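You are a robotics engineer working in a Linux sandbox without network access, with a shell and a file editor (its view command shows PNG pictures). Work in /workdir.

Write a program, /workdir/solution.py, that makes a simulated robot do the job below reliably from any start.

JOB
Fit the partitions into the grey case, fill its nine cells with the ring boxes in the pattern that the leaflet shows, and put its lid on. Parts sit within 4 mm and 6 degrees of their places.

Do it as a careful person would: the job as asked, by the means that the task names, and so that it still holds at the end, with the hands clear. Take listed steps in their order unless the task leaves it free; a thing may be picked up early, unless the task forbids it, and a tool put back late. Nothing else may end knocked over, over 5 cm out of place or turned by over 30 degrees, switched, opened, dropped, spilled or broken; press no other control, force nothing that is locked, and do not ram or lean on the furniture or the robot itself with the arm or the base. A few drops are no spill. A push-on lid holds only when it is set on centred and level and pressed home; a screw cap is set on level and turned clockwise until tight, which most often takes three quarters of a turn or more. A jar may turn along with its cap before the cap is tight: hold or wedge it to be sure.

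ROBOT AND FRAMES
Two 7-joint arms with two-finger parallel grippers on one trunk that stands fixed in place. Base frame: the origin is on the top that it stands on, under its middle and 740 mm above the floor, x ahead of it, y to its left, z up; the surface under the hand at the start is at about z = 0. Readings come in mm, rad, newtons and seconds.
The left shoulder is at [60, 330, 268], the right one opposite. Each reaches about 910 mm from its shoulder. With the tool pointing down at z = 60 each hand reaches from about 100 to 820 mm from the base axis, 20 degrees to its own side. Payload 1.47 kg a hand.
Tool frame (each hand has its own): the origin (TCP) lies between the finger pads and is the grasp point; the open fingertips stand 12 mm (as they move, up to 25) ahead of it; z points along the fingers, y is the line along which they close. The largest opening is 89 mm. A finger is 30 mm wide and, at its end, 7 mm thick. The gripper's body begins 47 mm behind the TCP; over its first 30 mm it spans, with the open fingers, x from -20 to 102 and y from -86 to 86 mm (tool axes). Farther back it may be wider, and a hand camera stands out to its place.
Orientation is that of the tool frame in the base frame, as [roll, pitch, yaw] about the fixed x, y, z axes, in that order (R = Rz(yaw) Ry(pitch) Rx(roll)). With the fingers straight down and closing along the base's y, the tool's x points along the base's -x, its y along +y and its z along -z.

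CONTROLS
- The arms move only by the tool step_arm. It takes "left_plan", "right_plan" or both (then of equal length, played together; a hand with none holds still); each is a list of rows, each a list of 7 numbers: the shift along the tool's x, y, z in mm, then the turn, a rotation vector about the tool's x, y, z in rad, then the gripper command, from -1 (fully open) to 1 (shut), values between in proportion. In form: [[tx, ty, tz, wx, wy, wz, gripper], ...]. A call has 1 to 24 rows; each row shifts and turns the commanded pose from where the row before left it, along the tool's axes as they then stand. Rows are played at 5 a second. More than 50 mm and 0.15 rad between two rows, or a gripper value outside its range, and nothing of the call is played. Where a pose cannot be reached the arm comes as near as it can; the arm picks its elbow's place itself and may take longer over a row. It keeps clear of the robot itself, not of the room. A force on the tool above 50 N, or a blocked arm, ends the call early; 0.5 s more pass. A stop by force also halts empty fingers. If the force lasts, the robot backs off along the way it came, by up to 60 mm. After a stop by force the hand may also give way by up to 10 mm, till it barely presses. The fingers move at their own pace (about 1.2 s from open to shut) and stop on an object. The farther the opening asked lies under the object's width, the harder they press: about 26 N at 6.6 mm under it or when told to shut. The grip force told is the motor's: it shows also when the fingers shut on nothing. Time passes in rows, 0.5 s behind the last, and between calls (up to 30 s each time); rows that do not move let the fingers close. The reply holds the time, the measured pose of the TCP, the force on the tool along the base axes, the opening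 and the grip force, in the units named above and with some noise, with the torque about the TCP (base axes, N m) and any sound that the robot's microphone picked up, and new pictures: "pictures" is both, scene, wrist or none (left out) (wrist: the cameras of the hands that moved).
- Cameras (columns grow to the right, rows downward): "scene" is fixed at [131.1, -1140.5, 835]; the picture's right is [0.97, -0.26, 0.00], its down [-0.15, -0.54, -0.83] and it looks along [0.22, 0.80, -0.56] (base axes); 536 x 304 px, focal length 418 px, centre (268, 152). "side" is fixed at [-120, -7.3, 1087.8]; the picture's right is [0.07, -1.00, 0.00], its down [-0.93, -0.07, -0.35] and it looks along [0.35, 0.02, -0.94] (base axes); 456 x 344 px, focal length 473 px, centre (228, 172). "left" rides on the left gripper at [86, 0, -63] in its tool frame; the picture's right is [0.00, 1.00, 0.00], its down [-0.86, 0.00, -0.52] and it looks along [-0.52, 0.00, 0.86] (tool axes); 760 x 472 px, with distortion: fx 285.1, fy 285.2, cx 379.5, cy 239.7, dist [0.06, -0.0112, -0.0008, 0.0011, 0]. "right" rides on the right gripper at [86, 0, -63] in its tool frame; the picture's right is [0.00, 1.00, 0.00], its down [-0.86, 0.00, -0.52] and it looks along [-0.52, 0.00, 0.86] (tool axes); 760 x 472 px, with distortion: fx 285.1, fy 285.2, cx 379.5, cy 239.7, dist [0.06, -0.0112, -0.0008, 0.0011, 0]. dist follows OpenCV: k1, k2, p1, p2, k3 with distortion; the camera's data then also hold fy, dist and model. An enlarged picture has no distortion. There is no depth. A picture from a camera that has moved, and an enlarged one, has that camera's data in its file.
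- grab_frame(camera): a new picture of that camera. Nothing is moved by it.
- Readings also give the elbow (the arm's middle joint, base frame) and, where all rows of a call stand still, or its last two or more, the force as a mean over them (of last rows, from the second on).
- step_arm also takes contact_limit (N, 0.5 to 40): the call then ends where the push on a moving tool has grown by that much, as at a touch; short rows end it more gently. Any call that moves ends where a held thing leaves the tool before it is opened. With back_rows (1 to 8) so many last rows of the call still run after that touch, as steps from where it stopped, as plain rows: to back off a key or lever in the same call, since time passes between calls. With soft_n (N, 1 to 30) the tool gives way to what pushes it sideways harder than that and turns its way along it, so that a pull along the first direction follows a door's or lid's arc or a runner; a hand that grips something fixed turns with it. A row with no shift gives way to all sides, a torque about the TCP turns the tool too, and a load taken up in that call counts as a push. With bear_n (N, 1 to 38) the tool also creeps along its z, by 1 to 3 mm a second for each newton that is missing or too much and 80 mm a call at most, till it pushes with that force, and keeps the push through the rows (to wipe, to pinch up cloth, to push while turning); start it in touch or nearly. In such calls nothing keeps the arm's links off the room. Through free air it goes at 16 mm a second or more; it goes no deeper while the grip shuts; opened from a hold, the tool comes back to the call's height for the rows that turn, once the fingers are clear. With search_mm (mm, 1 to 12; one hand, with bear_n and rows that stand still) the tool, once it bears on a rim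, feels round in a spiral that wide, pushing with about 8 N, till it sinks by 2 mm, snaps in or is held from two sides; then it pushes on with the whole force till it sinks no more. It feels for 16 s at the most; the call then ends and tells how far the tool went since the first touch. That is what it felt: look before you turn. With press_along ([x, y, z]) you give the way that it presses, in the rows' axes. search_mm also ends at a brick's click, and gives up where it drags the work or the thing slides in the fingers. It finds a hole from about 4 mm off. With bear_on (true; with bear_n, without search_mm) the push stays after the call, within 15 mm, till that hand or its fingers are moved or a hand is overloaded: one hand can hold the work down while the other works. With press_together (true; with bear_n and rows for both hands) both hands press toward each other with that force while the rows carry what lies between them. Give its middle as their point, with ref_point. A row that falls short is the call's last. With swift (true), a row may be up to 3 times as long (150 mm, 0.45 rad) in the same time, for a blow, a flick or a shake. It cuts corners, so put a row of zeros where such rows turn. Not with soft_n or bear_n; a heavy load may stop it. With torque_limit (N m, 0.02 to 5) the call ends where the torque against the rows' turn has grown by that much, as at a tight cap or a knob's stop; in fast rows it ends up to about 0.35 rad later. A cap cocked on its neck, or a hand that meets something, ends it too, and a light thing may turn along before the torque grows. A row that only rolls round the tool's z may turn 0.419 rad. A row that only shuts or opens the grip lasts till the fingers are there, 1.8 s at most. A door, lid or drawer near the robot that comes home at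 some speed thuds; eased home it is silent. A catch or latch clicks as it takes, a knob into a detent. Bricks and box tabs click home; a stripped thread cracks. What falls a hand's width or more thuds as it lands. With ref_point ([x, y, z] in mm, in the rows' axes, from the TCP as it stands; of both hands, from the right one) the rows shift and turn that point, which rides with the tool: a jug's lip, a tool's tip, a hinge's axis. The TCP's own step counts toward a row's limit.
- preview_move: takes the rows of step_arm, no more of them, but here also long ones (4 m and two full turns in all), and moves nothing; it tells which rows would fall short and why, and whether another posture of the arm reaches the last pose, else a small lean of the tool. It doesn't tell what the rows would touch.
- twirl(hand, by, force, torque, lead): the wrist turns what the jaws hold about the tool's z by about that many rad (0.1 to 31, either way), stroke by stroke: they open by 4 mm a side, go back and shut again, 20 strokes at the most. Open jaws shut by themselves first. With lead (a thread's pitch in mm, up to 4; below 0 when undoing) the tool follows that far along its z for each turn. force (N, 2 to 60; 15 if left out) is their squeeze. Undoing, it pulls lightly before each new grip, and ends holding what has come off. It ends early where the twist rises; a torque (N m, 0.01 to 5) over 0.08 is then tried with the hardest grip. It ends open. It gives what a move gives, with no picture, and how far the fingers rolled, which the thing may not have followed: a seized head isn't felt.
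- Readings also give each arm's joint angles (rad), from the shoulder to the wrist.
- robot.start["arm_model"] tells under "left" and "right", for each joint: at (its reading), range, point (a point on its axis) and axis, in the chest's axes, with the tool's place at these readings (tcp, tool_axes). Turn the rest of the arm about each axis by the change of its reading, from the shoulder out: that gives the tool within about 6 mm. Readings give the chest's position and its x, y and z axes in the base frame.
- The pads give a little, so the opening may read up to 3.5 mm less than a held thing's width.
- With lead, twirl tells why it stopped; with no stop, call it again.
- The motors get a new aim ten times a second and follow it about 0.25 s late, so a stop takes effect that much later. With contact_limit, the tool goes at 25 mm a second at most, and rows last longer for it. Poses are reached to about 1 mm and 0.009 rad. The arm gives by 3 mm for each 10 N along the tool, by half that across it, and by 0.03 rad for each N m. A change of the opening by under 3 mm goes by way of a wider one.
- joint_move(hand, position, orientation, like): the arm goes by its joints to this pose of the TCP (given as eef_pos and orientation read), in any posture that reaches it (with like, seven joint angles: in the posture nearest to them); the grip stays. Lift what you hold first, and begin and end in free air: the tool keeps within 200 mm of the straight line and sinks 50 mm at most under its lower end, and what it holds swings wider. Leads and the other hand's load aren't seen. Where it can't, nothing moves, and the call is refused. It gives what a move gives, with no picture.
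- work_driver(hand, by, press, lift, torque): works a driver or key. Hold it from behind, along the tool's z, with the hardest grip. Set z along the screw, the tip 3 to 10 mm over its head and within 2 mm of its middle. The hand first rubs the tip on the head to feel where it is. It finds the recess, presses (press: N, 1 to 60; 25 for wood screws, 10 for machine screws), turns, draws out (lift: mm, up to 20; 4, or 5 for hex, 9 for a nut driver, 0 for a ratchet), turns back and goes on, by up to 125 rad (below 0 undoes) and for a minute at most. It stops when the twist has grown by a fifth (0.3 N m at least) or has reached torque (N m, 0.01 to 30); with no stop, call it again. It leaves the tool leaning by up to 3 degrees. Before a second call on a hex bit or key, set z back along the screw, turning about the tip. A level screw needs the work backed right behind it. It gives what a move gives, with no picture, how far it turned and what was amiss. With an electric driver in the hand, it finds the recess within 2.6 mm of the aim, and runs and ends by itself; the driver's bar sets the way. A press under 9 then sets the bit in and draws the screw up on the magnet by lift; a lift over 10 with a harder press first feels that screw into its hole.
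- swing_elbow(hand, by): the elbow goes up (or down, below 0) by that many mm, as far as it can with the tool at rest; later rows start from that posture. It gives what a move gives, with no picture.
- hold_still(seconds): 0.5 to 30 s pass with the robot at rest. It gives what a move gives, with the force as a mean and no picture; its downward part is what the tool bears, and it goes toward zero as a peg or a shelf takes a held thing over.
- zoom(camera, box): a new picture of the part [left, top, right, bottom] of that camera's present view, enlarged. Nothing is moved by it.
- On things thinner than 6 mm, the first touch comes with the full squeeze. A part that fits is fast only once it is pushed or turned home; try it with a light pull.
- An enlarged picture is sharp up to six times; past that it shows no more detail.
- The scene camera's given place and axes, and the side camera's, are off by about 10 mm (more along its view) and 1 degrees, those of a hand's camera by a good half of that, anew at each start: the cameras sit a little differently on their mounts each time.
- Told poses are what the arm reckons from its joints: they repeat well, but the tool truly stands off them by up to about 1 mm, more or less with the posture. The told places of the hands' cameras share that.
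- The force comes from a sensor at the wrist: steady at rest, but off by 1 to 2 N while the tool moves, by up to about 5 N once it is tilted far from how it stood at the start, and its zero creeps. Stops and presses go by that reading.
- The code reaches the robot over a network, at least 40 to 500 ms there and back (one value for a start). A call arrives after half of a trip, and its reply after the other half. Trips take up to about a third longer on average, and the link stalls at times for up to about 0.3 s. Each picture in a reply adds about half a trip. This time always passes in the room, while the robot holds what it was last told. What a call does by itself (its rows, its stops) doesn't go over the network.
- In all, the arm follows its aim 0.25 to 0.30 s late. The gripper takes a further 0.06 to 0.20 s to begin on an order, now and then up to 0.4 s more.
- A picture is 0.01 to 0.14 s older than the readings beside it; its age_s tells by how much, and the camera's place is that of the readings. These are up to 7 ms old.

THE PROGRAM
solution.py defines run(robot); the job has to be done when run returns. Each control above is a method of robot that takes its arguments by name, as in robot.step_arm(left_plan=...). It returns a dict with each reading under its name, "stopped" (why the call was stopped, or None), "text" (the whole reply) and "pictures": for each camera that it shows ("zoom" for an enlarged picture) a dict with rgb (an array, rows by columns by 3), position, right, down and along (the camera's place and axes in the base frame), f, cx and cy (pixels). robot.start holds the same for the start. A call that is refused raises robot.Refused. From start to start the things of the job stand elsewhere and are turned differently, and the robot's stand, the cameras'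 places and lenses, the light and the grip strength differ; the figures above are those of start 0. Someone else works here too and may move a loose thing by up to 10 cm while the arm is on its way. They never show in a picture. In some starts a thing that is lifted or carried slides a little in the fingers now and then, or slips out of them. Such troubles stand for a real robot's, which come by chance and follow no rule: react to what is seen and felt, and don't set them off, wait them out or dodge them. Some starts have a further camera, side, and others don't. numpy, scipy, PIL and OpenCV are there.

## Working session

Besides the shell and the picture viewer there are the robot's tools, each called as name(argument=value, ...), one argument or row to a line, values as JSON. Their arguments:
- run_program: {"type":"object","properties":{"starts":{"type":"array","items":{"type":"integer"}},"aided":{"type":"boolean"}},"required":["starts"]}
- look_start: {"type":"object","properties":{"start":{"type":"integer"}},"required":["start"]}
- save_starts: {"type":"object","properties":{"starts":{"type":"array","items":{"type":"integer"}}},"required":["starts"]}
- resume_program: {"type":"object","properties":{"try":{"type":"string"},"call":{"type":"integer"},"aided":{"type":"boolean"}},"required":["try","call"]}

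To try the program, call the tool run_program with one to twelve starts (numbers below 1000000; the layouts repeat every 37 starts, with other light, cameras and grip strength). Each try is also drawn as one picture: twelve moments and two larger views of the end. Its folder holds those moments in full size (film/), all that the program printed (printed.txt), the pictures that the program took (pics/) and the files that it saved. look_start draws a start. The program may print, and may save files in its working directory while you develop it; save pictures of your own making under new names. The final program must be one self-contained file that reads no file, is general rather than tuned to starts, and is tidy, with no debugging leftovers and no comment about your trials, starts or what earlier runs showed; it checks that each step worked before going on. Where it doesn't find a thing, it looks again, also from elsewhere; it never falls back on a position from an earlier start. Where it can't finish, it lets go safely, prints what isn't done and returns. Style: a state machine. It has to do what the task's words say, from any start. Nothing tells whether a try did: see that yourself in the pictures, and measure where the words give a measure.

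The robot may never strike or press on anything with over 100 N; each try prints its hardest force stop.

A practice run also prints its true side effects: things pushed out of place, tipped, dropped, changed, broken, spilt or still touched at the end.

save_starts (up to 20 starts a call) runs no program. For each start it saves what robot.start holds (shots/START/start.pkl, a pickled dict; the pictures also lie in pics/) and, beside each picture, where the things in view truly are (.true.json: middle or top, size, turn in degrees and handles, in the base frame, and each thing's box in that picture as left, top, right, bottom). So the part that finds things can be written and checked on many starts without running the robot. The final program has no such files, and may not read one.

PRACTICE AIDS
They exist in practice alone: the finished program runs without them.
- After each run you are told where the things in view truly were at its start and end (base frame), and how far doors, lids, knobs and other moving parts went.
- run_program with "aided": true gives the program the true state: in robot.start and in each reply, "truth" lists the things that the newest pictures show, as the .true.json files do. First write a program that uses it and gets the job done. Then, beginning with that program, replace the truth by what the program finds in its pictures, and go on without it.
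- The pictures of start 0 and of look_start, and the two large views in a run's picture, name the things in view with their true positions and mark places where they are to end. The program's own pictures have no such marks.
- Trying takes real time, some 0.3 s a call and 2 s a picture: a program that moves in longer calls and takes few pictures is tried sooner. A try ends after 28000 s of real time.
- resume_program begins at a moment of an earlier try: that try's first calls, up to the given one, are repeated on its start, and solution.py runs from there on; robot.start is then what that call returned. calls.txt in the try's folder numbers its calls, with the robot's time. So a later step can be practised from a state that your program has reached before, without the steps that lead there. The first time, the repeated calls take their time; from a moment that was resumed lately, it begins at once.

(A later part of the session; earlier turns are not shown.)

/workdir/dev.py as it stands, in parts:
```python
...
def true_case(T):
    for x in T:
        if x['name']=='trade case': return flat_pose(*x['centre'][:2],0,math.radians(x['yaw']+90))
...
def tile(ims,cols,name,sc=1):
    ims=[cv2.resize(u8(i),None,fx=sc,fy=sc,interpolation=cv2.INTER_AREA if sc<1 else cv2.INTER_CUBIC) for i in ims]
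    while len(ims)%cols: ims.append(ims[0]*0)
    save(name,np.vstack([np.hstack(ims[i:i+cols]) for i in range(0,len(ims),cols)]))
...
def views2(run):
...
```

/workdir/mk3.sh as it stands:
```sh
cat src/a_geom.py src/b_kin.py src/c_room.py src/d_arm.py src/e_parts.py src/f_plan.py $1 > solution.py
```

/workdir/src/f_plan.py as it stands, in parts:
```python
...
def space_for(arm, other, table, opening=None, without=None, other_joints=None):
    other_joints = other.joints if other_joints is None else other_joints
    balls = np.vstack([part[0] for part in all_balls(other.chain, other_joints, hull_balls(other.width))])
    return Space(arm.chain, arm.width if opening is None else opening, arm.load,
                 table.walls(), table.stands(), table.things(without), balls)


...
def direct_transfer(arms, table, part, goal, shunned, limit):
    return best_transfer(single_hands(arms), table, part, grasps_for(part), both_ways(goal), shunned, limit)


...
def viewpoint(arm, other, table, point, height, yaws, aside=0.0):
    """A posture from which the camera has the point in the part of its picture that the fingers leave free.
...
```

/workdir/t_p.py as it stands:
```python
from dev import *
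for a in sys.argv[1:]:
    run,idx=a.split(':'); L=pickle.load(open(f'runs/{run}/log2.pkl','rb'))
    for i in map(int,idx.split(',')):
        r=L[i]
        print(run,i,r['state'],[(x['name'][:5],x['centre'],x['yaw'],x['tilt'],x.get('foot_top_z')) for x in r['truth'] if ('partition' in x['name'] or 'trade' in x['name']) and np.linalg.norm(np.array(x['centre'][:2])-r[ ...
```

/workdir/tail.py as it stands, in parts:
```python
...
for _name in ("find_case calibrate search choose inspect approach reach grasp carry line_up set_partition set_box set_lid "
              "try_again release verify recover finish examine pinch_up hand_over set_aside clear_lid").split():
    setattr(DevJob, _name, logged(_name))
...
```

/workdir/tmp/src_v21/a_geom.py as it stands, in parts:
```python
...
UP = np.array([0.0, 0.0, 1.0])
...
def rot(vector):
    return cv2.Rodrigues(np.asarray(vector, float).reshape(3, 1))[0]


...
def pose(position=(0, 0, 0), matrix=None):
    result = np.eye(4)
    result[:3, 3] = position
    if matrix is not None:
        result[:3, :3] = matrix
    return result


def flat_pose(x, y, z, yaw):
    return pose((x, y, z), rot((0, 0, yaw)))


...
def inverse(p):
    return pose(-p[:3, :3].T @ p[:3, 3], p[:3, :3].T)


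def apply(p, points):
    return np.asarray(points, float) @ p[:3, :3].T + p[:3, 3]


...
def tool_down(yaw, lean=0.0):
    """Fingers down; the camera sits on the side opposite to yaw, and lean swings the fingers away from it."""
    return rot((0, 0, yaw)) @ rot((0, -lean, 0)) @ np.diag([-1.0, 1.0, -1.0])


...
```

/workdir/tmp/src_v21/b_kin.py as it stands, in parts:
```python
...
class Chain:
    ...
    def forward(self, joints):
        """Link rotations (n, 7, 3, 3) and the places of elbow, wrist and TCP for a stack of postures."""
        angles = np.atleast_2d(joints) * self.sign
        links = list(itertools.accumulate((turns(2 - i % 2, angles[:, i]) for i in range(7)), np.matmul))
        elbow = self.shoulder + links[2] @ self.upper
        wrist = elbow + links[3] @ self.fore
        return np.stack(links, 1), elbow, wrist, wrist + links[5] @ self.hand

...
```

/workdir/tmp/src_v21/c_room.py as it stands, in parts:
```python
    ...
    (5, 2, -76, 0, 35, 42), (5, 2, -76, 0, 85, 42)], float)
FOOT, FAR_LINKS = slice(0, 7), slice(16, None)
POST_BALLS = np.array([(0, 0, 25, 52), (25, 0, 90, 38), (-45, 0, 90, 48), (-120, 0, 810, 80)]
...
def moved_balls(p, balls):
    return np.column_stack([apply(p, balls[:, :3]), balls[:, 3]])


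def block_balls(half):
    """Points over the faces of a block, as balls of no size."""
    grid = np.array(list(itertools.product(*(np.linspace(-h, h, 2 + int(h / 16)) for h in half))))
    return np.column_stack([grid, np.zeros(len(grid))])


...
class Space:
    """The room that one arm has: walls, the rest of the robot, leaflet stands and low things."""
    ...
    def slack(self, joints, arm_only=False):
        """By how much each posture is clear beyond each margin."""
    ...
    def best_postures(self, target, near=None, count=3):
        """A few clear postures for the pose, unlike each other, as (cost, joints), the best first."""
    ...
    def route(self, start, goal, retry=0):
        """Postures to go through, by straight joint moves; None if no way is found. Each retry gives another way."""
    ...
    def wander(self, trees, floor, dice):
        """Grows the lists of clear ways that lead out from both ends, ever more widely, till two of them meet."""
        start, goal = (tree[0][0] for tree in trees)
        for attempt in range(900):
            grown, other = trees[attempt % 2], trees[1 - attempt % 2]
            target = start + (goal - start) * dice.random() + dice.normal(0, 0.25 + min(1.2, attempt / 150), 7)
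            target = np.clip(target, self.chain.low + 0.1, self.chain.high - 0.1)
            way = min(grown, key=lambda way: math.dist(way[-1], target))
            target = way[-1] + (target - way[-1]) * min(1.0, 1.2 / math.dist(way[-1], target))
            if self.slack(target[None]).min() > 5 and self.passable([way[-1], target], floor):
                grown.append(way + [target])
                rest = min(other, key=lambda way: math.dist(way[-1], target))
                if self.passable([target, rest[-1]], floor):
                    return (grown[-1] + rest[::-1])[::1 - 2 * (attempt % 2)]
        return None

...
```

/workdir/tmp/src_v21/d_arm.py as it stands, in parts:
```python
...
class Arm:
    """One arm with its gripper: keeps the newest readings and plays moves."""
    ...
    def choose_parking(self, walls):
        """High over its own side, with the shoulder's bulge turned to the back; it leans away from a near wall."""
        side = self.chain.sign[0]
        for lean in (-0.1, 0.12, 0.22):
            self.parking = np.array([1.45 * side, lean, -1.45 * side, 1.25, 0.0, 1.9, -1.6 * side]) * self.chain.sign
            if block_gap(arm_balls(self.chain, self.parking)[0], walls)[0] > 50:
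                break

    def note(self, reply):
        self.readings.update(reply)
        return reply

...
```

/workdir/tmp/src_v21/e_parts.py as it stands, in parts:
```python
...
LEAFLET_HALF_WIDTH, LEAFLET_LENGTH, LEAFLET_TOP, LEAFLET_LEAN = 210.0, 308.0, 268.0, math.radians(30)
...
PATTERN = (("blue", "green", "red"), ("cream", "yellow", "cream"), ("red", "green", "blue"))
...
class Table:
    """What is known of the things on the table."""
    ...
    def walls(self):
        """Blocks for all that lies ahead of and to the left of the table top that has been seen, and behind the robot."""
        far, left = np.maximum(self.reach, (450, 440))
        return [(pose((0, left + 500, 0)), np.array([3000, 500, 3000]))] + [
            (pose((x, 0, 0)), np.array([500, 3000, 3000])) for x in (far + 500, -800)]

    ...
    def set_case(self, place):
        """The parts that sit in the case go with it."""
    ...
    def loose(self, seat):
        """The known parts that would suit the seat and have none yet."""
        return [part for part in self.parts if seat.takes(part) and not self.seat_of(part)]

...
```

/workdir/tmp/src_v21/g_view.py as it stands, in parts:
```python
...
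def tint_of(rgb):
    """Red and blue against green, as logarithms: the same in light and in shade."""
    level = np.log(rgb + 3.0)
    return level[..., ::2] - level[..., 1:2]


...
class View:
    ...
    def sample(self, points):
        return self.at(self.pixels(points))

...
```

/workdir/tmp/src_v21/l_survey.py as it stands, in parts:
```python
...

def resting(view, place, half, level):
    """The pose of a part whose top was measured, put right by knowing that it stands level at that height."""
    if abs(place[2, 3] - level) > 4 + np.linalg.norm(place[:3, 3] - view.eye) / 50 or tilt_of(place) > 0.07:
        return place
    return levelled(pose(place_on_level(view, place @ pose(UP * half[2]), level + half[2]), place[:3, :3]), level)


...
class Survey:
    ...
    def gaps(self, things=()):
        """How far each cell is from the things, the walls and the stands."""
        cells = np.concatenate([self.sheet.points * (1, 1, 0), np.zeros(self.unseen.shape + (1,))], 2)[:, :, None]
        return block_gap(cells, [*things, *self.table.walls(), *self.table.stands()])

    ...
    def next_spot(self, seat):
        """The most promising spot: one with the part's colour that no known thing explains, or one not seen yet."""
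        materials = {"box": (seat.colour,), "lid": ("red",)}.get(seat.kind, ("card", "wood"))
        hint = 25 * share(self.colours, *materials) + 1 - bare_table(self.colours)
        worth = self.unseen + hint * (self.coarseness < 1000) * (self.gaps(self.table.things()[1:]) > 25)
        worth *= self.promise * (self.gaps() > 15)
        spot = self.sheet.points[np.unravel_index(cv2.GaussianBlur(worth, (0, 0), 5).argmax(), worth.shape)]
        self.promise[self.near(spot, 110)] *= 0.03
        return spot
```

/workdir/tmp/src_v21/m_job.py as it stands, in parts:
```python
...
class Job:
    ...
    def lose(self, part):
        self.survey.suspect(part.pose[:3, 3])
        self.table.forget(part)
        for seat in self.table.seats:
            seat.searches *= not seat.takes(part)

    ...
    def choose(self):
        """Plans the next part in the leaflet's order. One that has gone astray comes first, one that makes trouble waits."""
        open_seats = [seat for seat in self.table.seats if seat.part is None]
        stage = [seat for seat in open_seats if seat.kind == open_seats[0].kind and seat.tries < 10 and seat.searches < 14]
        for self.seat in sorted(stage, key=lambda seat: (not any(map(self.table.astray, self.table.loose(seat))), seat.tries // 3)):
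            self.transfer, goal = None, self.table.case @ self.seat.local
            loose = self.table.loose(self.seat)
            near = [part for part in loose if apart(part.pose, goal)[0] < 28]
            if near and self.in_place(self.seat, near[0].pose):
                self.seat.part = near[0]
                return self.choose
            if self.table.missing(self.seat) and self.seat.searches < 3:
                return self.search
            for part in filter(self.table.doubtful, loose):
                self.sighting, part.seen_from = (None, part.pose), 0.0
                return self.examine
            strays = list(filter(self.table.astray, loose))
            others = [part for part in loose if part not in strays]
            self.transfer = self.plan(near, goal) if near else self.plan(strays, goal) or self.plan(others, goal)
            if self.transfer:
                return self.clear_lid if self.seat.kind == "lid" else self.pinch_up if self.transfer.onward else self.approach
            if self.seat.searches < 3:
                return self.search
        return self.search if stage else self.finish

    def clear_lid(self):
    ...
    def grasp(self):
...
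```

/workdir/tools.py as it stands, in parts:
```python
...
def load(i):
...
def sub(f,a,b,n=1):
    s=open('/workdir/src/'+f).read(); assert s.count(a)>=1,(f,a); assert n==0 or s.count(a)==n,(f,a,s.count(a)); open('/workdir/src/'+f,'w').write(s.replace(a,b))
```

```bash
cd /workdir && cat t_route2.py fake.py t_p.py | head -150
```

```text
from dev import *
import pickle
sp,a,b,last=pickle.load(open('tmp/dead.pkl','rb'))
for r in range(4):
    t=time.time(); w=sp.route(a,b,r); print(r,None if w is None else len(w),time.time()-t)
rng=np.random.default_rng(0); Q=[]
while len(Q)<80:
    T=pose((rng.uniform(50,550),rng.uniform(-350,400),rng.uniform(110,260)),tool_down(rng.uniform(0,7),rng.choice([0,0,.3,-.3])))
    o=sp.best_postures(T)
    if o and sp.slack(o[0][1][None]).min()>-10: Q.append(o[rng.integers(len(o))])
res=[]
for (c1,a),(c2,b) in zip(Q[::2],Q[1::2]):
    t=time.time(); w=sp.route(a,b); res.append((round(c1,1),round(c2,1),None if w is None else len(w),round(time.time()-t,1)))
print(res)
"""Offline stand-in for the robot: kinematics, crude contacts, ray-cast pictures. For logic tests only."""
import os; os.environ['OMP_NUM_THREADS']='1'; os.environ['OPENBLAS_NUM_THREADS']='1'
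import sys,copy,io,contextlib
from tools import load,save
G={}
import glob
for f in sorted(glob.glob('/workdir/src/[a-m]_*.py'))+['/workdir/tail.py']: exec(compile(open(f).read(),f,'exec'),globals())
cv2.setNumThreads(1)
def col(name,g,i=0):
    r,b=TINTS[name][i]; return np.array([(g+3)*math.exp(r)-3,g,(g+3)*math.exp(b)-3])
BOXC=dict(red=col('red',55,1),green=col('green',95,1),blue=col('blue',80,1),yellow=col('yellow',160,1),cream=col('cream',190,1))
class Refused(Exception): pass
class Fake:
    Refused=Refused
    def __init__(s,i,seed=0,p_slip=0,p_move=0,p_drop=0):
        s.rng=np.random.default_rng(seed); s.p_slip,s.p_move,s.p_drop=p_slip,p_move,p_drop
        st,T=load(i); s.start=dict(st); s.t=0; s.parts=[]; s.events=[]
        s.case=flat_pose(315,390,0,0); s.leaf=None
        for x in T:
            n,c,a=x['name'],x['centre'],math.radians(x['yaw'])
            if 'partition' in n: s.parts.append(Part(n.split()[0],flat_pose(*c,a)))
            if 'ring box' in n: s.parts.append(Part('box',flat_pose(*c,a),n.split()[0]))
            if n=='window lid': s.parts.append(Part('lid',flat_pose(c[0],c[1],14,a)))
            if n=='trade case': s.case=flat_pose(*c[:2],0,a+math.pi/2)
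            if n=='case leaflet': s.leaf=flat_pose(*c[:2],0,a+math.pi/2)@pose((-94,0,0))
        if s.leaf is None: s.leaf=flat_pose(315+150,390+90,0,0)
        s.rack=flat_pose(*np.mean([p.pose[:2,3] for p in s.parts if p.kind in('long','short')],0),0,0)
        s.far,s.left=s.case[0,3]+377,s.case[1,3]+595
        s.ch={h:Chain(st['arm_model'][h],st['chest position']) for h in('left','right')}
        s.q={h:np.array(st[h+'_joint angles']) for h in s.ch}; s.w={h:88.8 for h in s.ch}; s.held={h:None for h in s.ch}
        told={h:pose(st[h+'_eef_pos'],Rotation.from_euler('xyz',st[h+'_orientation']).as_matrix()) for h in s.ch}
        s.mount={h:inverse(told[h])@camera_pose(st['pictures'][h]) for h in s.ch}
        s.err={h:nudge(s.rng.normal(0,1,6)*(3,3,4,.006,.006,.006)) for h in s.ch}
        s.pic={h:st['pictures'][h] for h in s.ch}; s.rays={}
        for h,p in s.pic.items():
            u,v=np.meshgrid(np.arange(760),np.arange(472))
            f=cv2.undistortPoints(np.stack([u,v],-1).reshape(-1,1,2).astype(float),np.array([[p['f'],0,p['cx']],[0,p['fy'],p['cy']],[0,0,1]]),np.array(p['dist']))[:,0]
            s.rays[h]=np.column_stack([f,np.ones(len(f))]).reshape(472,760,3).astype(np.float32)
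        s.start.update(s.reply()); s.start['pictures']={h:s.render(h) for h in s.ch}; s.start['truth']=s.truth()
    def tool(s,h): return s.ch[h].tool(s.q[h])
    def truth(s):
        nm=lambda p:{'box':f'{p.colour} ring box','lid':'window lid'}.get(p.kind,p.kind+' partition')
        return [dict(name=nm(p),centre=p.pose[:3,3]+UP*10*(p.kind=='lid'),yaw=math.degrees(yaw_of(p.pose))) for p in s.parts]+[dict(name='trade case',centre=s.case[:3,3],yaw=math.degrees(yaw_of(s.case))-90)]
    def reply(s,stopped=None):
        r=dict(t=s.t,stopped=stopped)
        for h in s.ch:
            T=s.tool(h); r.update({h+'_eef_pos':T[:3,3].round(1),h+'_orientation':Rotation.from_matrix(T[:3,:3]).as_euler('xyz'),h+'_joint angles':s.q[h].copy(),h+'_grip_width':round(s.w[h],1),h+'_contact_force':np.zeros(3),h+'_wrist_torque':np.zeros(3)})
        return r
    def leaf_block(s): return (s.leaf@pose(matrix=rot((0,LEAFLET_LEAN,0)))@pose((2,0,154)),np.array([2,210,154.]))
    def scene(s):
        B=[(pose((s.far-1000,s.left-2000,-20)),np.array([1000,2000,20.]),col('table',100),None),(pose((s.far+50,0,0)),np.array([50,3000,3000.]),np.array([165,167,180.]),None),(pose((0,s.left+50,0)),np.array([3000,50,3000.]),np.array([165,167,180.]),None)]
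        B+=[(*b,col('grey',150),None) for b in tray_blocks(s.case,CASE_HALF,3,26)]+[(s.case,np.r_[CASE_HALF-1,3],col('grey',190,1),None)]
        B+=[(*b,col('wood',75,2),None) for b in tray_blocks(s.case,HOLDER_HALF,10,12)]+[(s.rack,np.array([68,58,6.]),col('wood',70,2),None),(*s.leaf_block(),col('grey',190,1),None)]
        for p in s.parts:
            if p.kind=='box': B.append((p.pose,p.half,BOXC[p.colour],p.colour))
            elif p.kind=='lid':
                B+=[(p.pose@pose((x,y,13)),np.array([a,b,1]),col('grey',125),None) for x,y,a,b in frame_patch(107-16.5,89-16.5,16.5)]
                B+=[(p.pose@pose((x,y,0)),np.array([a,b,13.9]),col('grey',125),None) for x,y,a,b in frame_patch(105,87,2)]
                B+=[(p.pose@pose((0,0,14)),np.array([7,89,.3]),col('red',65,1),None),(*p.blocks[1],col('red',65,1),None)]
            else: B.append((p.pose,p.half,col('card',150,1),None))
        for h in s.ch:
            T=s.tool(h); z=tip_reach(s.w[h])
            for sd in(1,-1): B+=[(T@pose((0,sd*(s.w[h]/2+3.5),z-20)),np.array([15,3.5,20]),np.array([22,22,22.]),None),(T@pose((0,sd*(s.w[h]/2+10),z-45)),np.array([12,8,25]),np.array([22,22,22.]),None)]
        return B
    def render(s,h):
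        told=s.tool(h)@s.mount[h]; cam=told@s.err[h]; p=s.pic[h]
        depth=np.full((472,760),1e9,np.float32); img=np.full((472,760,3),90,np.float32)
        for P,half,c,tex in s.scene():
            L=inverse(P)@cam; cs=apply(inverse(L),np.array(list(itertools.product((1,-1),repeat=3)))*half)
            if (cs[:,2]<1).all(): continue
            sl=(slice(None),slice(None))
            if (cs[:,2]>1).all():
                n=np.clip(cs[:,:2]/cs[:,2:],-3,3); px=np.vstack([n,n*(1+0.06*np.minimum((n*n).sum(1,keepdims=True),2))])*p['f']+(p['cx'],p['cy'])
                lo=np.clip(px.min(0)-12,0,(760,472)).astype(int); hi=np.clip(px.max(0)+12,0,(760,472)).astype(int)
                if (hi<=lo).any(): continue
                sl=(slice(lo[1],hi[1]),slice(lo[0],hi[0]))
            r=s.rays[h][sl]; R=L[:3,:3].astype(np.float32); o=L[:3,3].astype(np.float32); half=half.astype(np.float32)
            d=[r[...,0]*R[k,0]+r[...,1]*R[k,1]+R[k,2]+1e-9 for k in range(3)]
            en=[(-np.sign(d[k])*half[k]-o[k])/d[k] for k in range(3)]; lv=[(np.sign(d[k])*half[k]-o[k])/d[k] for k in range(3)]
            t=np.maximum(np.maximum(en[0],en[1]),en[2]); hit=(t<np.minimum(np.minimum(lv[0],lv[1]),lv[2]))&(t>1)&(t<depth[sl])
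            if not hit.any(): continue
            top=(t==en[2])[hit]; sh=np.where(top,1,np.where((t==en[0])[hit],.7,.6)) if half[2]<100 else np.ones(len(top))
            C=c*sh[:,None]
            if tex:
                x,y=np.abs(o[0]+t*d[0])[hit],np.abs(o[1]+t*d[1])[hit]; fp=(t[hit]/285)
                ink_=np.maximum(np.clip(.5+(.6-np.abs(np.maximum(x-21.5,y-14.5)))/fp,0,1),np.clip(.5+(1-x/5.8-y/6.8)*4.4/fp,0,1))*top*(o[2]>0)
                C=C+(np.array([110,85,40.] if tex in('cream','yellow') else [225,185,90.])-C)*ink_[:,None]
            img[sl][hit]=C; depth[sl][hit]=t[hit]
        img=np.clip(cv2.GaussianBlur(img,(0,0),.6)+s.rng.normal(0,1.5,img.shape),0,255).astype(np.uint8); s.last=img
        return dict(p,rgb=img,position=told[:3,3],right=told[:3,0],down=told[:3,1],along=told[:3,2])
    def grab_frame(s,camera): s.t+=.3; return dict(t=s.t,stopped=None,pictures={camera:s.render(camera)},truth=s.truth())
    def level(s,p):
        loc=apply(inverse(s.case),p.pose[:3,3])
        if (np.abs(loc[:2])<CASE_HALF).all(): return 31 if p.kind=='lid' else p.half[2]+3
        return p.half[2]+6*bool(p.kind in('long','short') and (np.abs(p.pose[:2,3]-s.rack[:2,3])<70).all())
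    def note(s,x): s.events.append(x); print('    !! '+x)
    def touching(s,h):
        T=s.tool(h); hp=s.held[h] and s.held[h][0]
        tb=Table(); tb.case=s.case; tb.parts=s.parts
        balls=moved_balls(T,tool_balls(s.w[h]))
        if block_gap(np.vstack([balls,arm_balls(s.ch[h],s.q[h])[0][0]]),[s.leaf_block()])<0: s.note('LEAFLET HIT')
        if hp and hp.pose[2,3]<s.level(hp)-.01: return True
        if block_gap(balls,tb.things(hp))<-.7: return True
    def carry(s,h):
        if s.held[h]: s.held[h][0].pose=s.tool(h)@s.held[h][1]
    def drop(s,h,scatter=0):
        p=s.held[h][0]; s.held[h]=None; p.pose=levelled(p.pose,s.level(p))
        if scatter: s.shove(p,scatter)
    def shove(s,p,r):
        for k in range(200):
            a=s.rng.uniform(0,7); new=shifted(p.pose,(r+k/2)*np.array([math.cos(a),math.sin(a),0]))@flat_pose(0,0,0,s.rng.normal(0,.3)); new[2,3]=p.half[2]
            tb=Table(); tb.case=s.case; tb.parts=s.parts; tb.leaflet=s.leaf
            if block_gap(moved_balls(new,block_balls(p.half)),tb.things(p)[1:]+tb.leaflet_blocks()+[(s.case,np.r_[HOLDER_HALF,50]),(s.rack,np.array([70,60,50]))])>8 and np.hypot(new[0,3]-60,abs(new[1,3])-330)>110: p.pose=new; return
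    def step_arm(s,left_plan=None,right_plan=None,contact_limit=None,**kw):
        h='left' if left_plan else 'right'; rows=np.array(left_plan or right_plan); aim=s.tool(h); s.t+=.7
        assert len(rows)<=24 and np.linalg.norm(rows[:,:3],axis=1).max()<=50 and np.linalg.norm(rows[:,3:6],axis=1).max()<=.15
        if not s.held[h] and len(rows)>5 and rows[:,2].sum()>40 and s.rng.random()<s.p_move:
            p=min(s.parts,key=lambda p:apart(p.pose,aim)[0])
            if p.kind in('box','lid') and s.level(p)==p.half[2]: s.shove(p,60); s.note(f'moved {p} to {p.pose[:2,3]}')
        slip=s.held[h] and rows[:,2].sum()<-50 and s.rng.random()<s.p_slip
        for k,row in enumerate(rows):
            s.t+=.2; want=(1-row[6])/2*88.8
            if s.held[h] and want>s.w[h]: s.drop(h)
            if not s.held[h]:
                T=s.tool(h); old=s.w[h]; s.w[h]=want
                for p in s.parts if want<old else []:
                    loc=inverse(T)@p.pose; P,half=p.blocks[-1]; half=np.array([34,11,10]) if p.kind=='lid' else half
                    ax=np.abs(loc[1,:3]).argmax()
                    if want<2*half[ax]<old+1 and block_gap(np.array([[*apply(T,(x,0,tip_reach(2*half[ax])-3)),0] for x in(-12,0,12)]),[(P,half)])<0:
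                        fix=np.cross(loc[:3,ax]*np.sign(loc[1,ax]),(0,1,0)); loc=pose(loc[:3,3]*(1,0,1),rot(fix)@loc[:3,:3])
                        s.held[h]=(p,loc); s.w[h]=2*half[ax]-.3; break
            n=max(1,int(np.linalg.norm(row[:3])/(1 if contact_limit and aim[2,3]<75 else 10)))
            for j in range(1,n+1):
                q=s.ch[h].follow(s.q[h],aim@nudge(row[:6]*j/n))
                if q is None: s.note('out of reach'); return s.reply()
                before=s.tool(h)[2,3]; s.q[h]=q; s.carry(h)
```

```bash
cd /workdir && cat > t_route3.py <<'E'
from dev import *
import dev
def table_of(i):
    s,T=load(i); t=Table(); c=true_case(T)
    if c is None: return None,None
    t.set_case(c); t.reach=c[:2,3]+(372,590)
    for x in T:
        if x['name']=='case leaflet': t.leaflet=flat_pose(*x['centre'][:2],0,math.radians(x['yaw']+90))@pose((-94,0,0))
    t.note([p for p in map(true_part,T) if p])
    class R: start=s
    rd=dict(s); arms=[Arm(R,n,rd) for n in ('right','left')]
    for a in arms: a.calibrated=True; a.choose_parking(t.walls())
    return t,arms
if __name__=='__main__':
    P=[]
    for i in range(int(sys.argv[1]),37,2):
        t,arms=table_of(i)
        if t is None: print(i,'no case'); continue
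        used=[]
        plain=Space.wander
        def w(self,trees,floor,dice):
            used.append(1); return plain(self,trees,floor,dice)
        Space.wander=w
        def go(arm,q,part=None):
            other=arms[arms[0] is arm]; sp=space_for(arm,other,t,without=part); n=len(used)
            way=sp.route(arm.joints,q)
            if len(used)>n: P.append((i,sp,arm.joints,q,way))
            arm.readings[arm.name+'_joint angles']=q
        def use(arm):
            arms.sort(key=lambda a:a is not arm)
            if np.abs(arms[1].joints-arms[1].parking).max()>0.3: go(arms[1],arms[1].parking)
        for arm in list(arms):
            use(arm)
            for yaw, aside, higher in ((0, -85, 25), (0, 85, 25), (math.pi / 2, 0, 0), (-math.pi / 2, 0, 0)):
                _,q=viewpoint(arm,arms[1],t,t.case[:3,3]+UP*26,235+higher,yaw+np.array([0,-.35,.35]),aside)
                if q is not None: go(arm,q)
        n=0
        for seat in t.seats:
            best=None
            for p in t.loose(seat): best=direct_transfer(arms,t,p,t.case@seat.local,[],best.cost if best else math.inf) or best
            if not best: continue
            use(best.arm); a=best.arm; a.readings[a.name+'_grip_width']=best.grasp.opening; go(a,best.over_part)
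            a.load=moved_balls(inverse(best.grasp.local),block_balls(best.part.half)); go(a,best.over_goal,best.part); a.load=a.load[:0]
            best.part.pose=best.goal; seat.part=best.part; n+=1
        for a in arms: go(a,a.parking)
        Space.wander=plain
        print(i,n,'wander',len(used),flush=True)
    pickle.dump(P,open(f'tmp/wander{sys.argv[1]}.pkl','wb'))
E
(timeout 560 python t_route3.py 0 > tmp/w0.txt 2>&1 &) ; timeout 560 python t_route3.py 1 > tmp/w1.txt 2>&1; sleep 10; cat tmp/w0.txt tmp/w1.txt | sort -n | tr '\n' ';'
```

```text
0 14 wander 1;1 14 wander 0;2 14 wander 1;3 14 wander 1;4 14 wander 0;5 14 wander 0;6 14 wander 0;7 14 wander 0;8 14 wander 0;9 14 wander 1;10 14 wander 1;11 14 wander 0;12 14 wander 3;13 14 wander 0;14 14 wander 0;15 14 wander 1;16 14 wander 2;17 14 wander 0;18 14 wander 0;19 14 wander 1;20 no case;21 14 wander 2;22 14 wander 4;23 14 wander 1;24 14 wander 2;25 14 wander 0;26 14 wander 0;27 14 wander 1;28 14 wander 0;29 14 wander 1;30 14 wander 1;31 14 wander 0;32 14 wander 0;33 14 wander 1;34 14 wander 1;35 14 wander 1;36 14 wander 0;
```

```bash
cd /workdir && cat > t_route4.py <<'E'
from dev import *
P=pickle.load(open('tmp/wander0.pkl','rb'))+pickle.load(open('tmp/wander1.pkl','rb'))
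bad=0
for i,sp,a,b,way in P:
    sp.__class__=Space
    out=[]
    for retry in (0,1):
        t0=time.time(); way=sp.route(a,b,retry); dt=time.time()-t0
        if way is None: out.append(f'NONE {dt:.1f}'); bad+=1; continue
        Q=np.array(way[1:-2] if len(way)>3 else way); links,e,w,t=sp.chain.forward(Q); dz=(links[:,6]@sp.chain.mount)[:,2,2]
        out.append(f"n{len(Q)} ez {e[:,2].min():.0f} j4 {Q[:,3].min():.2f} j6 {Q[:,5].min():.2f} j5 {np.abs(Q[:,4]).max():.2f} tz {t[:,2].max():.0f} tx {t[:,0].min():.0f} dz {dz.max():.2f} t {dt:.1f}")
    print(i,sp.chain.sign[0],a[[0,1,2]],b[[0,1,2]],' | '.join(out))
print(bad)
E
python t_route4.py
```

```text
0 1.0 [ 0.78  0.05 -0.71] [ 0.9   0.05 -0.09] n1 ez 560 j4 2.17 j6 1.31 j5 0.32 tz 264 tx 437 dz -0.99 t 0.1 | n2 ez 514 j4 2.58 j6 0.36 j5 0.31 tz 195 tx 381 dz -0.84 t 0.1
2 1.0 [-0.17  0.26  0.06] [ 0.62 -0.15  0.01] n1 ez 564 j4 2.11 j6 1.34 j5 0.34 tz 309 tx 458 dz -0.96 t 0.1 | n1 ez 480 j4 3.06 j6 0.34 j5 0.35 tz 228 tx 401 dz -0.73 t 0.1
10 1.0 [-0.12  0.25  0.04] [ 0.54 -0.05  0.19] n1 ez 565 j4 2.07 j6 1.34 j5 0.35 tz 312 tx 469 dz -0.95 t 0.1 | n1 ez 515 j4 3.06 j6 0.91 j5 0.19 tz 92 tx 263 dz -1.00 t 0.1
12 1.0 [0.67 0.15 0.01] [ 1.    0.94 -0.01] n1 ez 399 j4 1.07 j6 1.03 j5 0.37 tz 122 tx 351 dz -0.85 t 0.1 | n1 ez 482 j4 1.33 j6 0.91 j5 0.04 tz 226 tx 419 dz -0.95 t 0.0
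12 1.0 [ 1.    0.94 -0.01] [ 0.65  0.04 -0.1 ] n1 ez 393 j4 1.05 j6 0.85 j5 0.20 tz 121 tx 397 dz -0.94 t 0.0 | n3 ez 398 j4 0.93 j6 0.72 j5 0.02 tz 234 tx 421 dz -1.00 t 0.0
12 -1.0 [ 1.45  0.12 -1.45] [-0.87 -0.43  0.89] n1 ez 565 j4 2.12 j6 1.64 j5 0.23 tz 236 tx 333 dz -0.85 t 0.1 | n1 ez 556 j4 1.58 j6 1.61 j5 0.03 tz 351 tx 510 dz -0.99 t 0.1
16 1.0 [-1.04 -0.62  0.01] [1.   0.2  0.04] n1 ez 566 j4 2.58 j6 1.23 j5 0.20 tz 107 tx 294 dz -0.86 t 0.1 | n1 ez 566 j4 2.37 j6 1.20 j5 0.08 tz 167 tx 384 dz -0.96 t 0.0
16 1.0 [ 1.45 -0.1  -1.45] [ 1.32  0.96 -0.01] n2 ez 503 j4 1.05 j6 1.50 j5 0.12 tz 388 tx 231 dz -0.98 t 0.1 | n1 ez 475 j4 1.21 j6 1.65 j5 0.07 tz 268 tx 399 dz -0.85 t 0.1
22 -1.0 [ 1.45  0.12 -1.45] [-0.49 -0.82  0.13] n1 ez 562 j4 2.35 j6 1.72 j5 0.01 tz 236 tx 276 dz -0.82 t 0.1 | n2 ez 500 j4 1.87 j6 0.30 j5 0.18 tz 594 tx 465 dz -0.25 t 0.1
22 -1.0 [ 1.09  0.15 -0.09] [ 0.1   0.39 -0.05] n1 ez 565 j4 2.29 j6 1.68 j5 0.33 tz 207 tx 310 dz -0.71 t 0.2 | n1 ez 562 j4 2.60 j6 0.54 j5 0.25 tz 192 tx 475 dz -0.93 t 0.1
22 -1.0 [ 0.1   0.39 -0.05] [ 1.13  0.32 -0.06] n1 ez 565 j4 2.00 j6 1.66 j5 0.42 tz 306 tx 423 dz -0.85 t 0.2 | n1 ez 565 j4 2.16 j6 0.69 j5 0.24 tz 294 tx 588 dz -0.88 t 0.1
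22 1.0 [ 0.06  0.22 -0.15] [ 0.53 -0.05  0.19] n1 ez 565 j4 2.10 j6 1.33 j5 0.32 tz 303 tx 461 dz -0.97 t 0.1 | n1 ez 499 j4 3.03 j6 0.35 j5 0.31 tz 205 tx 401 dz -0.77 t 0.1
24 -1.0 [ 1.9   0.48 -0.59] [ 1.46  0.46 -0.36] n1 ez 538 j4 1.75 j6 0.68 j5 0.27 tz 296 tx 389 dz -0.88 t 0.1 | n1 ez 539 j4 1.89 j6 1.05 j5 0.38 tz 186 tx 225 dz -0.99 t 0.0
24 -1.0 [ 1.45  0.12 -1.45] [-0.28 -0.6   0.16] n1 ez 565 j4 2.29 j6 1.31 j5 0.22 tz 233 tx 402 dz -0.95 t 0.1 | n1 ez 563 j4 1.96 j6 1.36 j5 0.06 tz 361 tx 479 dz -0.99 t 0.0
30 -1.0 [ 1.86  0.47 -0.55] [ 1.46  0.46 -0.36] n1 ez 538 j4 1.75 j6 0.68 j5 0.26 tz 297 tx 390 dz -0.88 t 0.0 | n1 ez 540 j4 1.89 j6 1.04 j5 0.35 tz 187 tx 228 dz -0.99 t 0.0
34 -1.0 [ 1.45  0.12 -1.45] [-0.68 -0.73  0.31] n1 ez 563 j4 2.32 j6 1.69 j5 0.09 tz 237 tx 293 dz -0.84 t 0.1 | n1 ez 557 j4 2.06 j6 1.51 j5 0.16 tz 362 tx 413 dz -1.00 t 0.1
3 1.0 [ 0.45  0.16 -0.38] [ 0.96 -0.05 -0.07] n1 ez 565 j4 1.50 j6 2.13 j5 0.31 tz 456 tx 389 dz -0.91 t 0.1 | n2 ez 553 j4 2.11 j6 0.62 j5 0.31 tz 471 tx 409 dz -0.71 t 0.1
9 -1.0 [ 1.45  0.12 -1.45] [-0.57 -0.66  0.33] n1 ez 565 j4 2.29 j6 1.68 j5 0.09 tz 224 tx 294 dz -0.81 t 0.1 | n1 ez 559 j4 2.02 j6 1.27 j5 0.11 tz 384 tx 480 dz -0.96 t 0.0
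15 1.0 [ 0.26  0.25 -0.22] [ 0.9   0.06 -0.09] n1 ez 565 j4 2.02 j6 1.35 j5 0.30 tz 303 tx 471 dz -0.97 t 0.1 | n1 ez 561 j4 2.37 j6 0.65 j5 0.27 tz 263 tx 533 dz -0.87 t 0.1
19 1.0 [ 0.53  0.39 -0.69] [ 0.72 -0.05  0.  ] n1 ez 557 j4 1.34 j6 2.14 j5 0.09 tz 438 tx 427 dz -0.92 t 0.1 | n1 ez 554 j4 2.00 j6 1.25 j5 0.19 tz 193 tx 501 dz -0.98 t 0.0
21 -1.0 [ 1.45 -0.1  -1.45] [-0.28 -0.67 -0.02] n1 ez 558 j4 2.37 j6 1.29 j5 0.13 tz 245 tx 389 dz -0.97 t 0.1 | n1 ez 555 j4 1.97 j6 1.35 j5 0.14 tz 389 tx 473 dz -0.98 t 0.0
21 1.0 [ 0.18  0.08 -0.17] [ 0.97 -0.05 -0.07] n1 ez 562 j4 2.19 j6 1.31 j5 0.34 tz 286 tx 434 dz -0.97 t 0.1 | n2 ez 550 j4 2.41 j6 0.49 j5 0.23 tz 329 tx 436 dz -0.80 t 0.1
23 -1.0 [ 1.45 -0.1  -1.45] [-0.84 -0.78  0.06] n1 ez 556 j4 2.21 j6 1.48 j5 0.25 tz 306 tx 386 dz -0.90 t 0.1 | n1 ez 544 j4 2.07 j6 1.50 j5 0.01 tz 390 tx 379 dz -0.98 t 0.1
27 1.0 [ 1.45 -0.1  -1.45] [1.24 0.98 0.03] n1 ez 558 j4 1.48 j6 1.71 j5 0.08 tz 393 tx 414 dz -0.99 t 0.1 | n1 ez 419 j4 1.14 j6 1.66 j5 0.17 tz 144 tx 335 dz -0.76 t 0.1
29 -1.0 [ 1.45 -0.1  -1.45] [-0.48 -0.56  0.  ] n1 ez 563 j4 2.24 j6 1.19 j5 0.23 tz 267 tx 454 dz -0.95 t 0.1 | n1 ez 557 j4 2.04 j6 1.20 j5 0.03 tz 381 tx 487 dz -0.96 t 0.0
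33 -1.0 [ 1.45  0.12 -1.45] [-0.27 -0.46  0.06] n1 ez 565 j4 2.13 j6 1.23 j5 0.23 tz 246 tx 476 dz -0.96 t 0.1 | n1 ez 563 j4 1.97 j6 1.23 j5 0.01 tz 359 tx 509 dz -0.98 t 0.0
35 1.0 [ 0.16  0.14 -0.13] [ 0.96 -0.05 -0.07] n1 ez 563 j4 2.16 j6 1.32 j5 0.34 tz 292 tx 441 dz -0.97 t 0.1 | n1 ez 498 j4 3.04 j6 0.35 j5 0.33 tz 212 tx 380 dz -0.79 t 0.1
0
```

```bash
cd /workdir && cat > t_route5.py <<'E'
from dev import *
import dev
from t_route3 import table_of
rng=np.random.default_rng(0); res=[]
for i in (12,16,24,30,22,0,21):
    t,arms=table_of(i)
    for arm,other in (arms,arms[::-1]):
        sp=space_for(arm,other,t,other_joints=other.parking); Q=[]
        for _ in range(150):
            T=pose((rng.uniform(90,600),t.case[1,3]+rng.uniform(-400,500),rng.uniform(110,260)),tool_down(rng.uniform(0,7),rng.choice([0,0,.3,-.3,.55])))
            o=sp.best_postures(T)
            if o and sp.slack(o[0][1][None]).min()>-10 and len(Q)<24: Q.append(o[0])
            if len(Q)>=24: break
        for (c1,a),(c2,b) in zip(Q[:-1],Q[1:]):
            t0=time.time(); w=sp.route(a,b); dt=time.time()-t0
            ez=0 if w is None else sp.chain.forward(np.array(w))[1][:,2].min()
            res.append((i,c1,c2,w is None,dt,ez))
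R=np.array(res); print(len(R),'none',R[:,3].sum(),'slow',(R[:,4]>2).sum(),'low elbow',((R[:,5]<380)&(R[:,3]==0)).sum()); print(R[R[:,3]>0])
E
python t_route5.py > tmp/r5a.txt 2>&1 &
cd /workdir; sleep 3; python - <<'E'
from tools import *
sub('c_room.py','''            target = np.clip(target, self.chain.low + 0.1, self.chain.high - 0.1)
''','''            target = np.clip(target, *EASY_JOINTS)
''')
sub('c_room.py','''FOOT, FAR_LINKS =''','''# Detours keep within these angles: in a more contorted posture the robot may take another one than it was asked for.
EASY_JOINTS = (-2.7, -1.05, -2.0, 0.9, -1.2, 0.5, -2.9), (2.7, 1.05, 2.0, 2.8, 1.2, 2.3, 2.9)
FOOT, FAR_LINKS =''')
E
python t_route5.py > tmp/r5b.txt 2>&1; wait; cat tmp/r5a.txt tmp/r5b.txt
```

```text
322 none 0.0 slow 0 low elbow 14
[]
322 none 0.0 slow 0 low elbow 14
[]
```

```bash
cd /workdir && python - <<'E'
from tools import *
sub('l_survey.py','''        worth *= self.promise * (self.gaps() > 15)
''','''        worth *= self.promise * (self.gaps(ROBOT_FEET) > 15)
''')
sub('l_survey.py','''        return spot
''','''        return np.r_[max(spot[0], NEAREST_LOOK), spot[1:]]
''')
sub('l_survey.py','''def resting(''','''ROBOT_FEET = [(pose((x, y, 0)), np.full(3, 70.0)) for x, y in ((0, 0), (60, 330), (60, -330))]
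NEAREST_LOOK = 150.0  # what lies nearer to the robot is seen from here, where the arm is not cramped


def resting(''')
sub('m_job.py','''            if self.seat.searches < 3:
                return self.search
        return self.search if stage else self.finish
''','''            if loose and self.seat.tries < 2:
                break
        return self.reconsider if stage else self.finish

    def reconsider(self):
        """There is no way to any part for the seat, as far as is known: those parts are looked at anew."""
        for part in self.table.loose(self.seat):
            self.seat.tries += 2
            self.lose(part)
        return self.search
''')
E
sed -i 's/set_aside clear_lid"/set_aside clear_lid reconsider read_leaflet"/' tail.py
cat > t_leaf.py <<'E'
from dev import *
ims=[]
for run in ('040_start13','040_start17','044_start20','044_start12','042_start34','044_start30'):
    L=views2(run); lf=L[-1]['leaflet']; plane=lf@pose(matrix=rot((0,LEAFLET_LEAN,0)))
    u,v=np.meshgrid(np.arange(230,-230,-1.),np.arange(320,-20,-1.)); P=apply(plane,np.stack([0*u,u,v],-1))
    best=None
    for r in L[:8]:
        vw=r['view'](); c,cl=vw.sample(P); s=cl[200:,300:].mean()/np.linalg.norm(vw.eye-P[270,380])*abs((vw.eye-P[270,380])@plane[:3,0])/np.linalg.norm(vw.eye-P[270,380])
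        if best is None or s>best[0]: best=(s,c)
    ims.append(best[1])
tile(ims,3,'h.png',1)
E
python t_leaf.py
```

```text
(no output)
```

View /workdir/tmp/h.png

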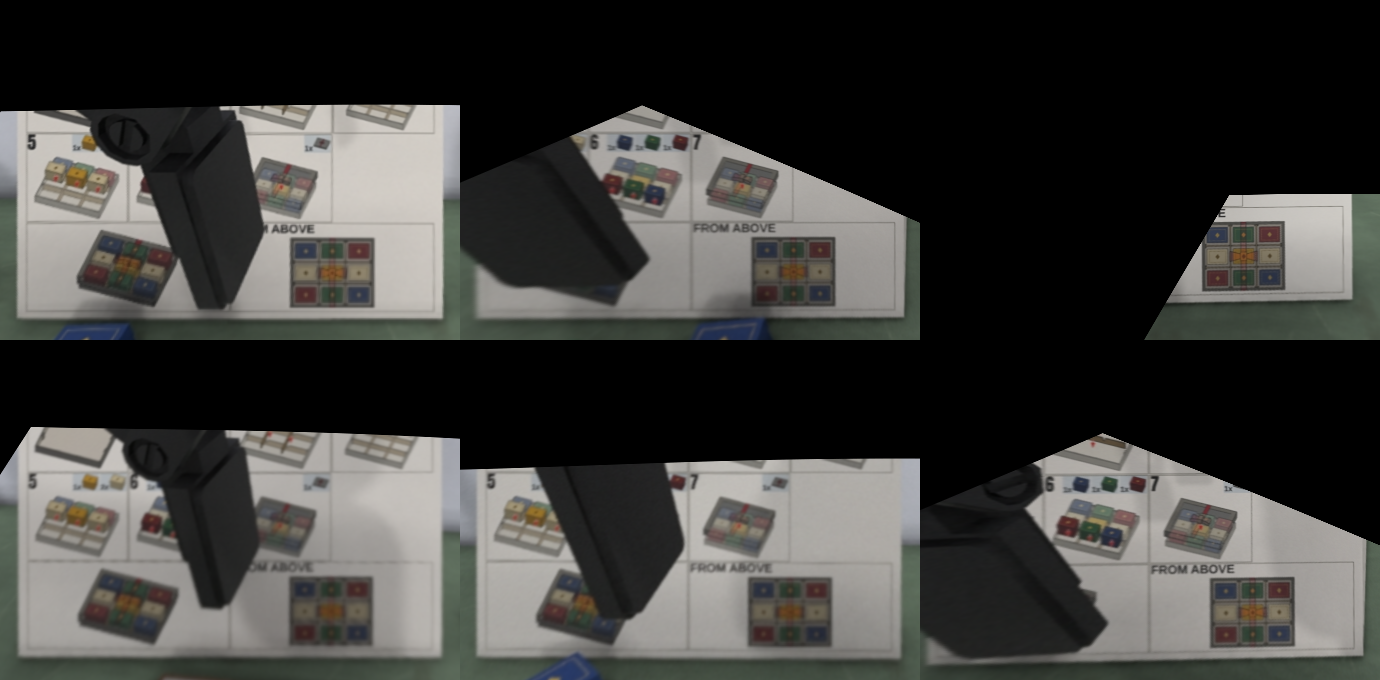

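```bash
cd /workdir && cat > t_leaf2.py <<'E'
from dev import *
runs=[f.split('/')[1] for f in sorted(glob.glob('runs/*/log2.pkl'))]
out=[]; seen=set()
for run in runs[::-1]:
    st=run.split('start')[1]
    if st in seen: continue
    try:
        L=views2(run)
        if L[0] is None or 'leaflet' not in L[-1]: 
            import re
            if L[0] is None: continue
            line=[l for l in open(f'runs/{run}/log.txt') if 'leaflet' in l and 'reach' in l and 'case' in l][-1]
            lf=[float(x) for x in re.findall(r'-?\d+\.?\d*',line.split('leaflet')[1].split('tilt')[0])]
            lf=flat_pose(lf[0],lf[1],0,math.radians(lf[3]))
        else: lf=L[-1]['leaflet']
    except Exception as e: print(run,'skip',e); continue
    if lf is None: print(run,'no leaflet'); continue
    seen.add(st)
    plane=lf@pose(matrix=rot((0,LEAFLET_LEAN,0)))
    u,v=np.meshgrid(-102-np.arange(-90,91.),48-np.arange(-80,81.)); P=apply(plane,np.stack([0*u,u,v],-1))
    for k,r in enumerate(L):
        if r['state']!='calibrate': continue
        vw=r['view'](); c,cl=vw.sample(P); d=vw.eye-P[80,90]
        out.append((run,k,c.astype(np.float16),cl,np.linalg.norm(d),-d@plane[:3,0]/np.linalg.norm(d)))
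pickle.dump(out,open('tmp/leaf.pkl','wb')); print(len(seen),len(out))
E
timeout 560 python t_leaf2.py
```

```text
016_start90 skip [Errno 2] No such file or directory: 'runs/016_start90/log.txt'
016_start86 skip [Errno 2] No such file or directory: 'runs/016_start86/log.txt'
016_start58 skip [Errno 2] No such file or directory: 'runs/016_start58/log.txt'
014_start49 skip [Errno 2] No such file or directory: 'runs/014_start49/log.txt'
014_start38 skip [Errno 2] No such file or directory: 'runs/014_start38/log.txt'
49 390
```

```bash
cd /workdir && cat > t_leaf3.py <<'E'
from dev import *
D=pickle.load(open('tmp/leaf.pkl','rb'))
rows=[]; ims=[]
for run,k,c,cl,dist,face in D:
    c=c.astype(np.float32); pale=(c[...,1]+3); lev=np.log(pale)*cl
    # dark frame against the paper round it
    def ringk(a,b,w):
        y,x=np.abs(np.mgrid[-45:46,-52:53]); d=np.maximum(x-a,y-b); k=((d>0)&(d<=w)).astype(np.float32); return k/k.sum()
    ko,ki=ringk(44,36,4),ringk(38,31,3)
    score=cv2.filter2D(lev,-1,ko-ki,borderType=cv2.BORDER_CONSTANT)
    ok=cv2.erode(cl.astype(np.uint8),np.ones((83,99)),borderValue=0,borderType=cv2.BORDER_CONSTANT)
    score*=ok
    r,q=np.unravel_index(score.argmax(),score.shape)
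    if score.max()<=0: continue
    white=(c[r-45:r+46,q-52:q+53][ko>0] if r>=45 and q>=52 and r+46<=c.shape[0] and q+53<=c.shape[1] else c[r-40,q-40:q+40]); white=np.median(white,0)
    cells=np.array([[np.r_[c[r+21*i-5:r+21*i+6,q+26*j-8:q+26*j-3].reshape(-1,3),c[r+21*i-5:r+21*i+6,q+26*j+4:q+26*j+9].reshape(-1,3)].mean(0) for j in(-1,0,1)] for i in(-1,0,1)])
    rows.append((run,k,score.max(),r-80,q-90,dist,face,tint_of(cells)-tint_of(white),cells[...,1]/white[1]))
    ims.append(c[r-41:r+42,q-49:q+50]*200/white[1])
print(len(rows),len({r[0] for r in rows}))
S=np.array([r[2:7] for r in rows]); print(np.percentile(S,[0,2,10,50,90,100],axis=0))
import collections
print(collections.Counter(collections.Counter(r[0] for r in rows if r[2]>0.4).values()))
pickle.dump(rows,open('tmp/leaf2.pkl','wb'))
o=np.argsort(S[:,0]); tile([ims[i] for i in np.r_[o[:48],o[48::6][:36]]],14,'h.png',1)
T=np.array([r[7] for r in rows if r[2]>0.4]); B=np.array([r[8] for r in rows if r[2]>0.4])
for i in range(3):
    for j in range(3): print(PATTERN[i][j],np.median(T[:,i,j],0),np.percentile(T[:,i,j],[2,98],axis=0).T.ravel(),np.percentile(B[:,i,j],[2,50,98]))
E
python t_leaf3.py
```

```text
387 49
[[  0.02 -16.   -41.   287.97   0.66]
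 [  0.2   -3.   -33.   299.44   0.78]
 [  0.29  -1.   -14.   313.29   0.82]
 [  0.68   1.     0.   354.67   0.9 ]
 [  0.77   3.     4.   419.83   0.96]
 [  0.84  39.    39.   484.08   0.98]]
Counter({6: 20, 7: 13, 5: 8, 8: 8})
blue [-0.13  0.27] [-0.15 -0.07  0.16  0.29] [0.3  0.33 0.4 ]
green [-0.28 -0.18] [-0.31 -0.09 -0.2  -0.15] [0.37 0.4  0.45]
red [0.47 0.04] [ 0.29  0.51 -0.03  0.06] [0.25 0.29 0.36]
cream [ 0.05 -0.15] [ 0.04  0.06 -0.16 -0.14] [0.62 0.68 0.77]
yellow [ 0.32 -0.59] [ 0.31  0.34 -0.64 -0.44] [0.43 0.47 0.53]
cream [ 0.05 -0.15] [ 0.04  0.06 -0.16 -0.14] [0.61 0.69 0.76]
red [0.46 0.04] [0.36 0.5  0.   0.06] [0.24 0.27 0.34]
green [-0.26 -0.18] [-0.3  -0.11 -0.19 -0.15] [0.34 0.38 0.43]
blue [-0.12  0.25] [-0.15 -0.05  0.11  0.28] [0.29 0.33 0.38]
```

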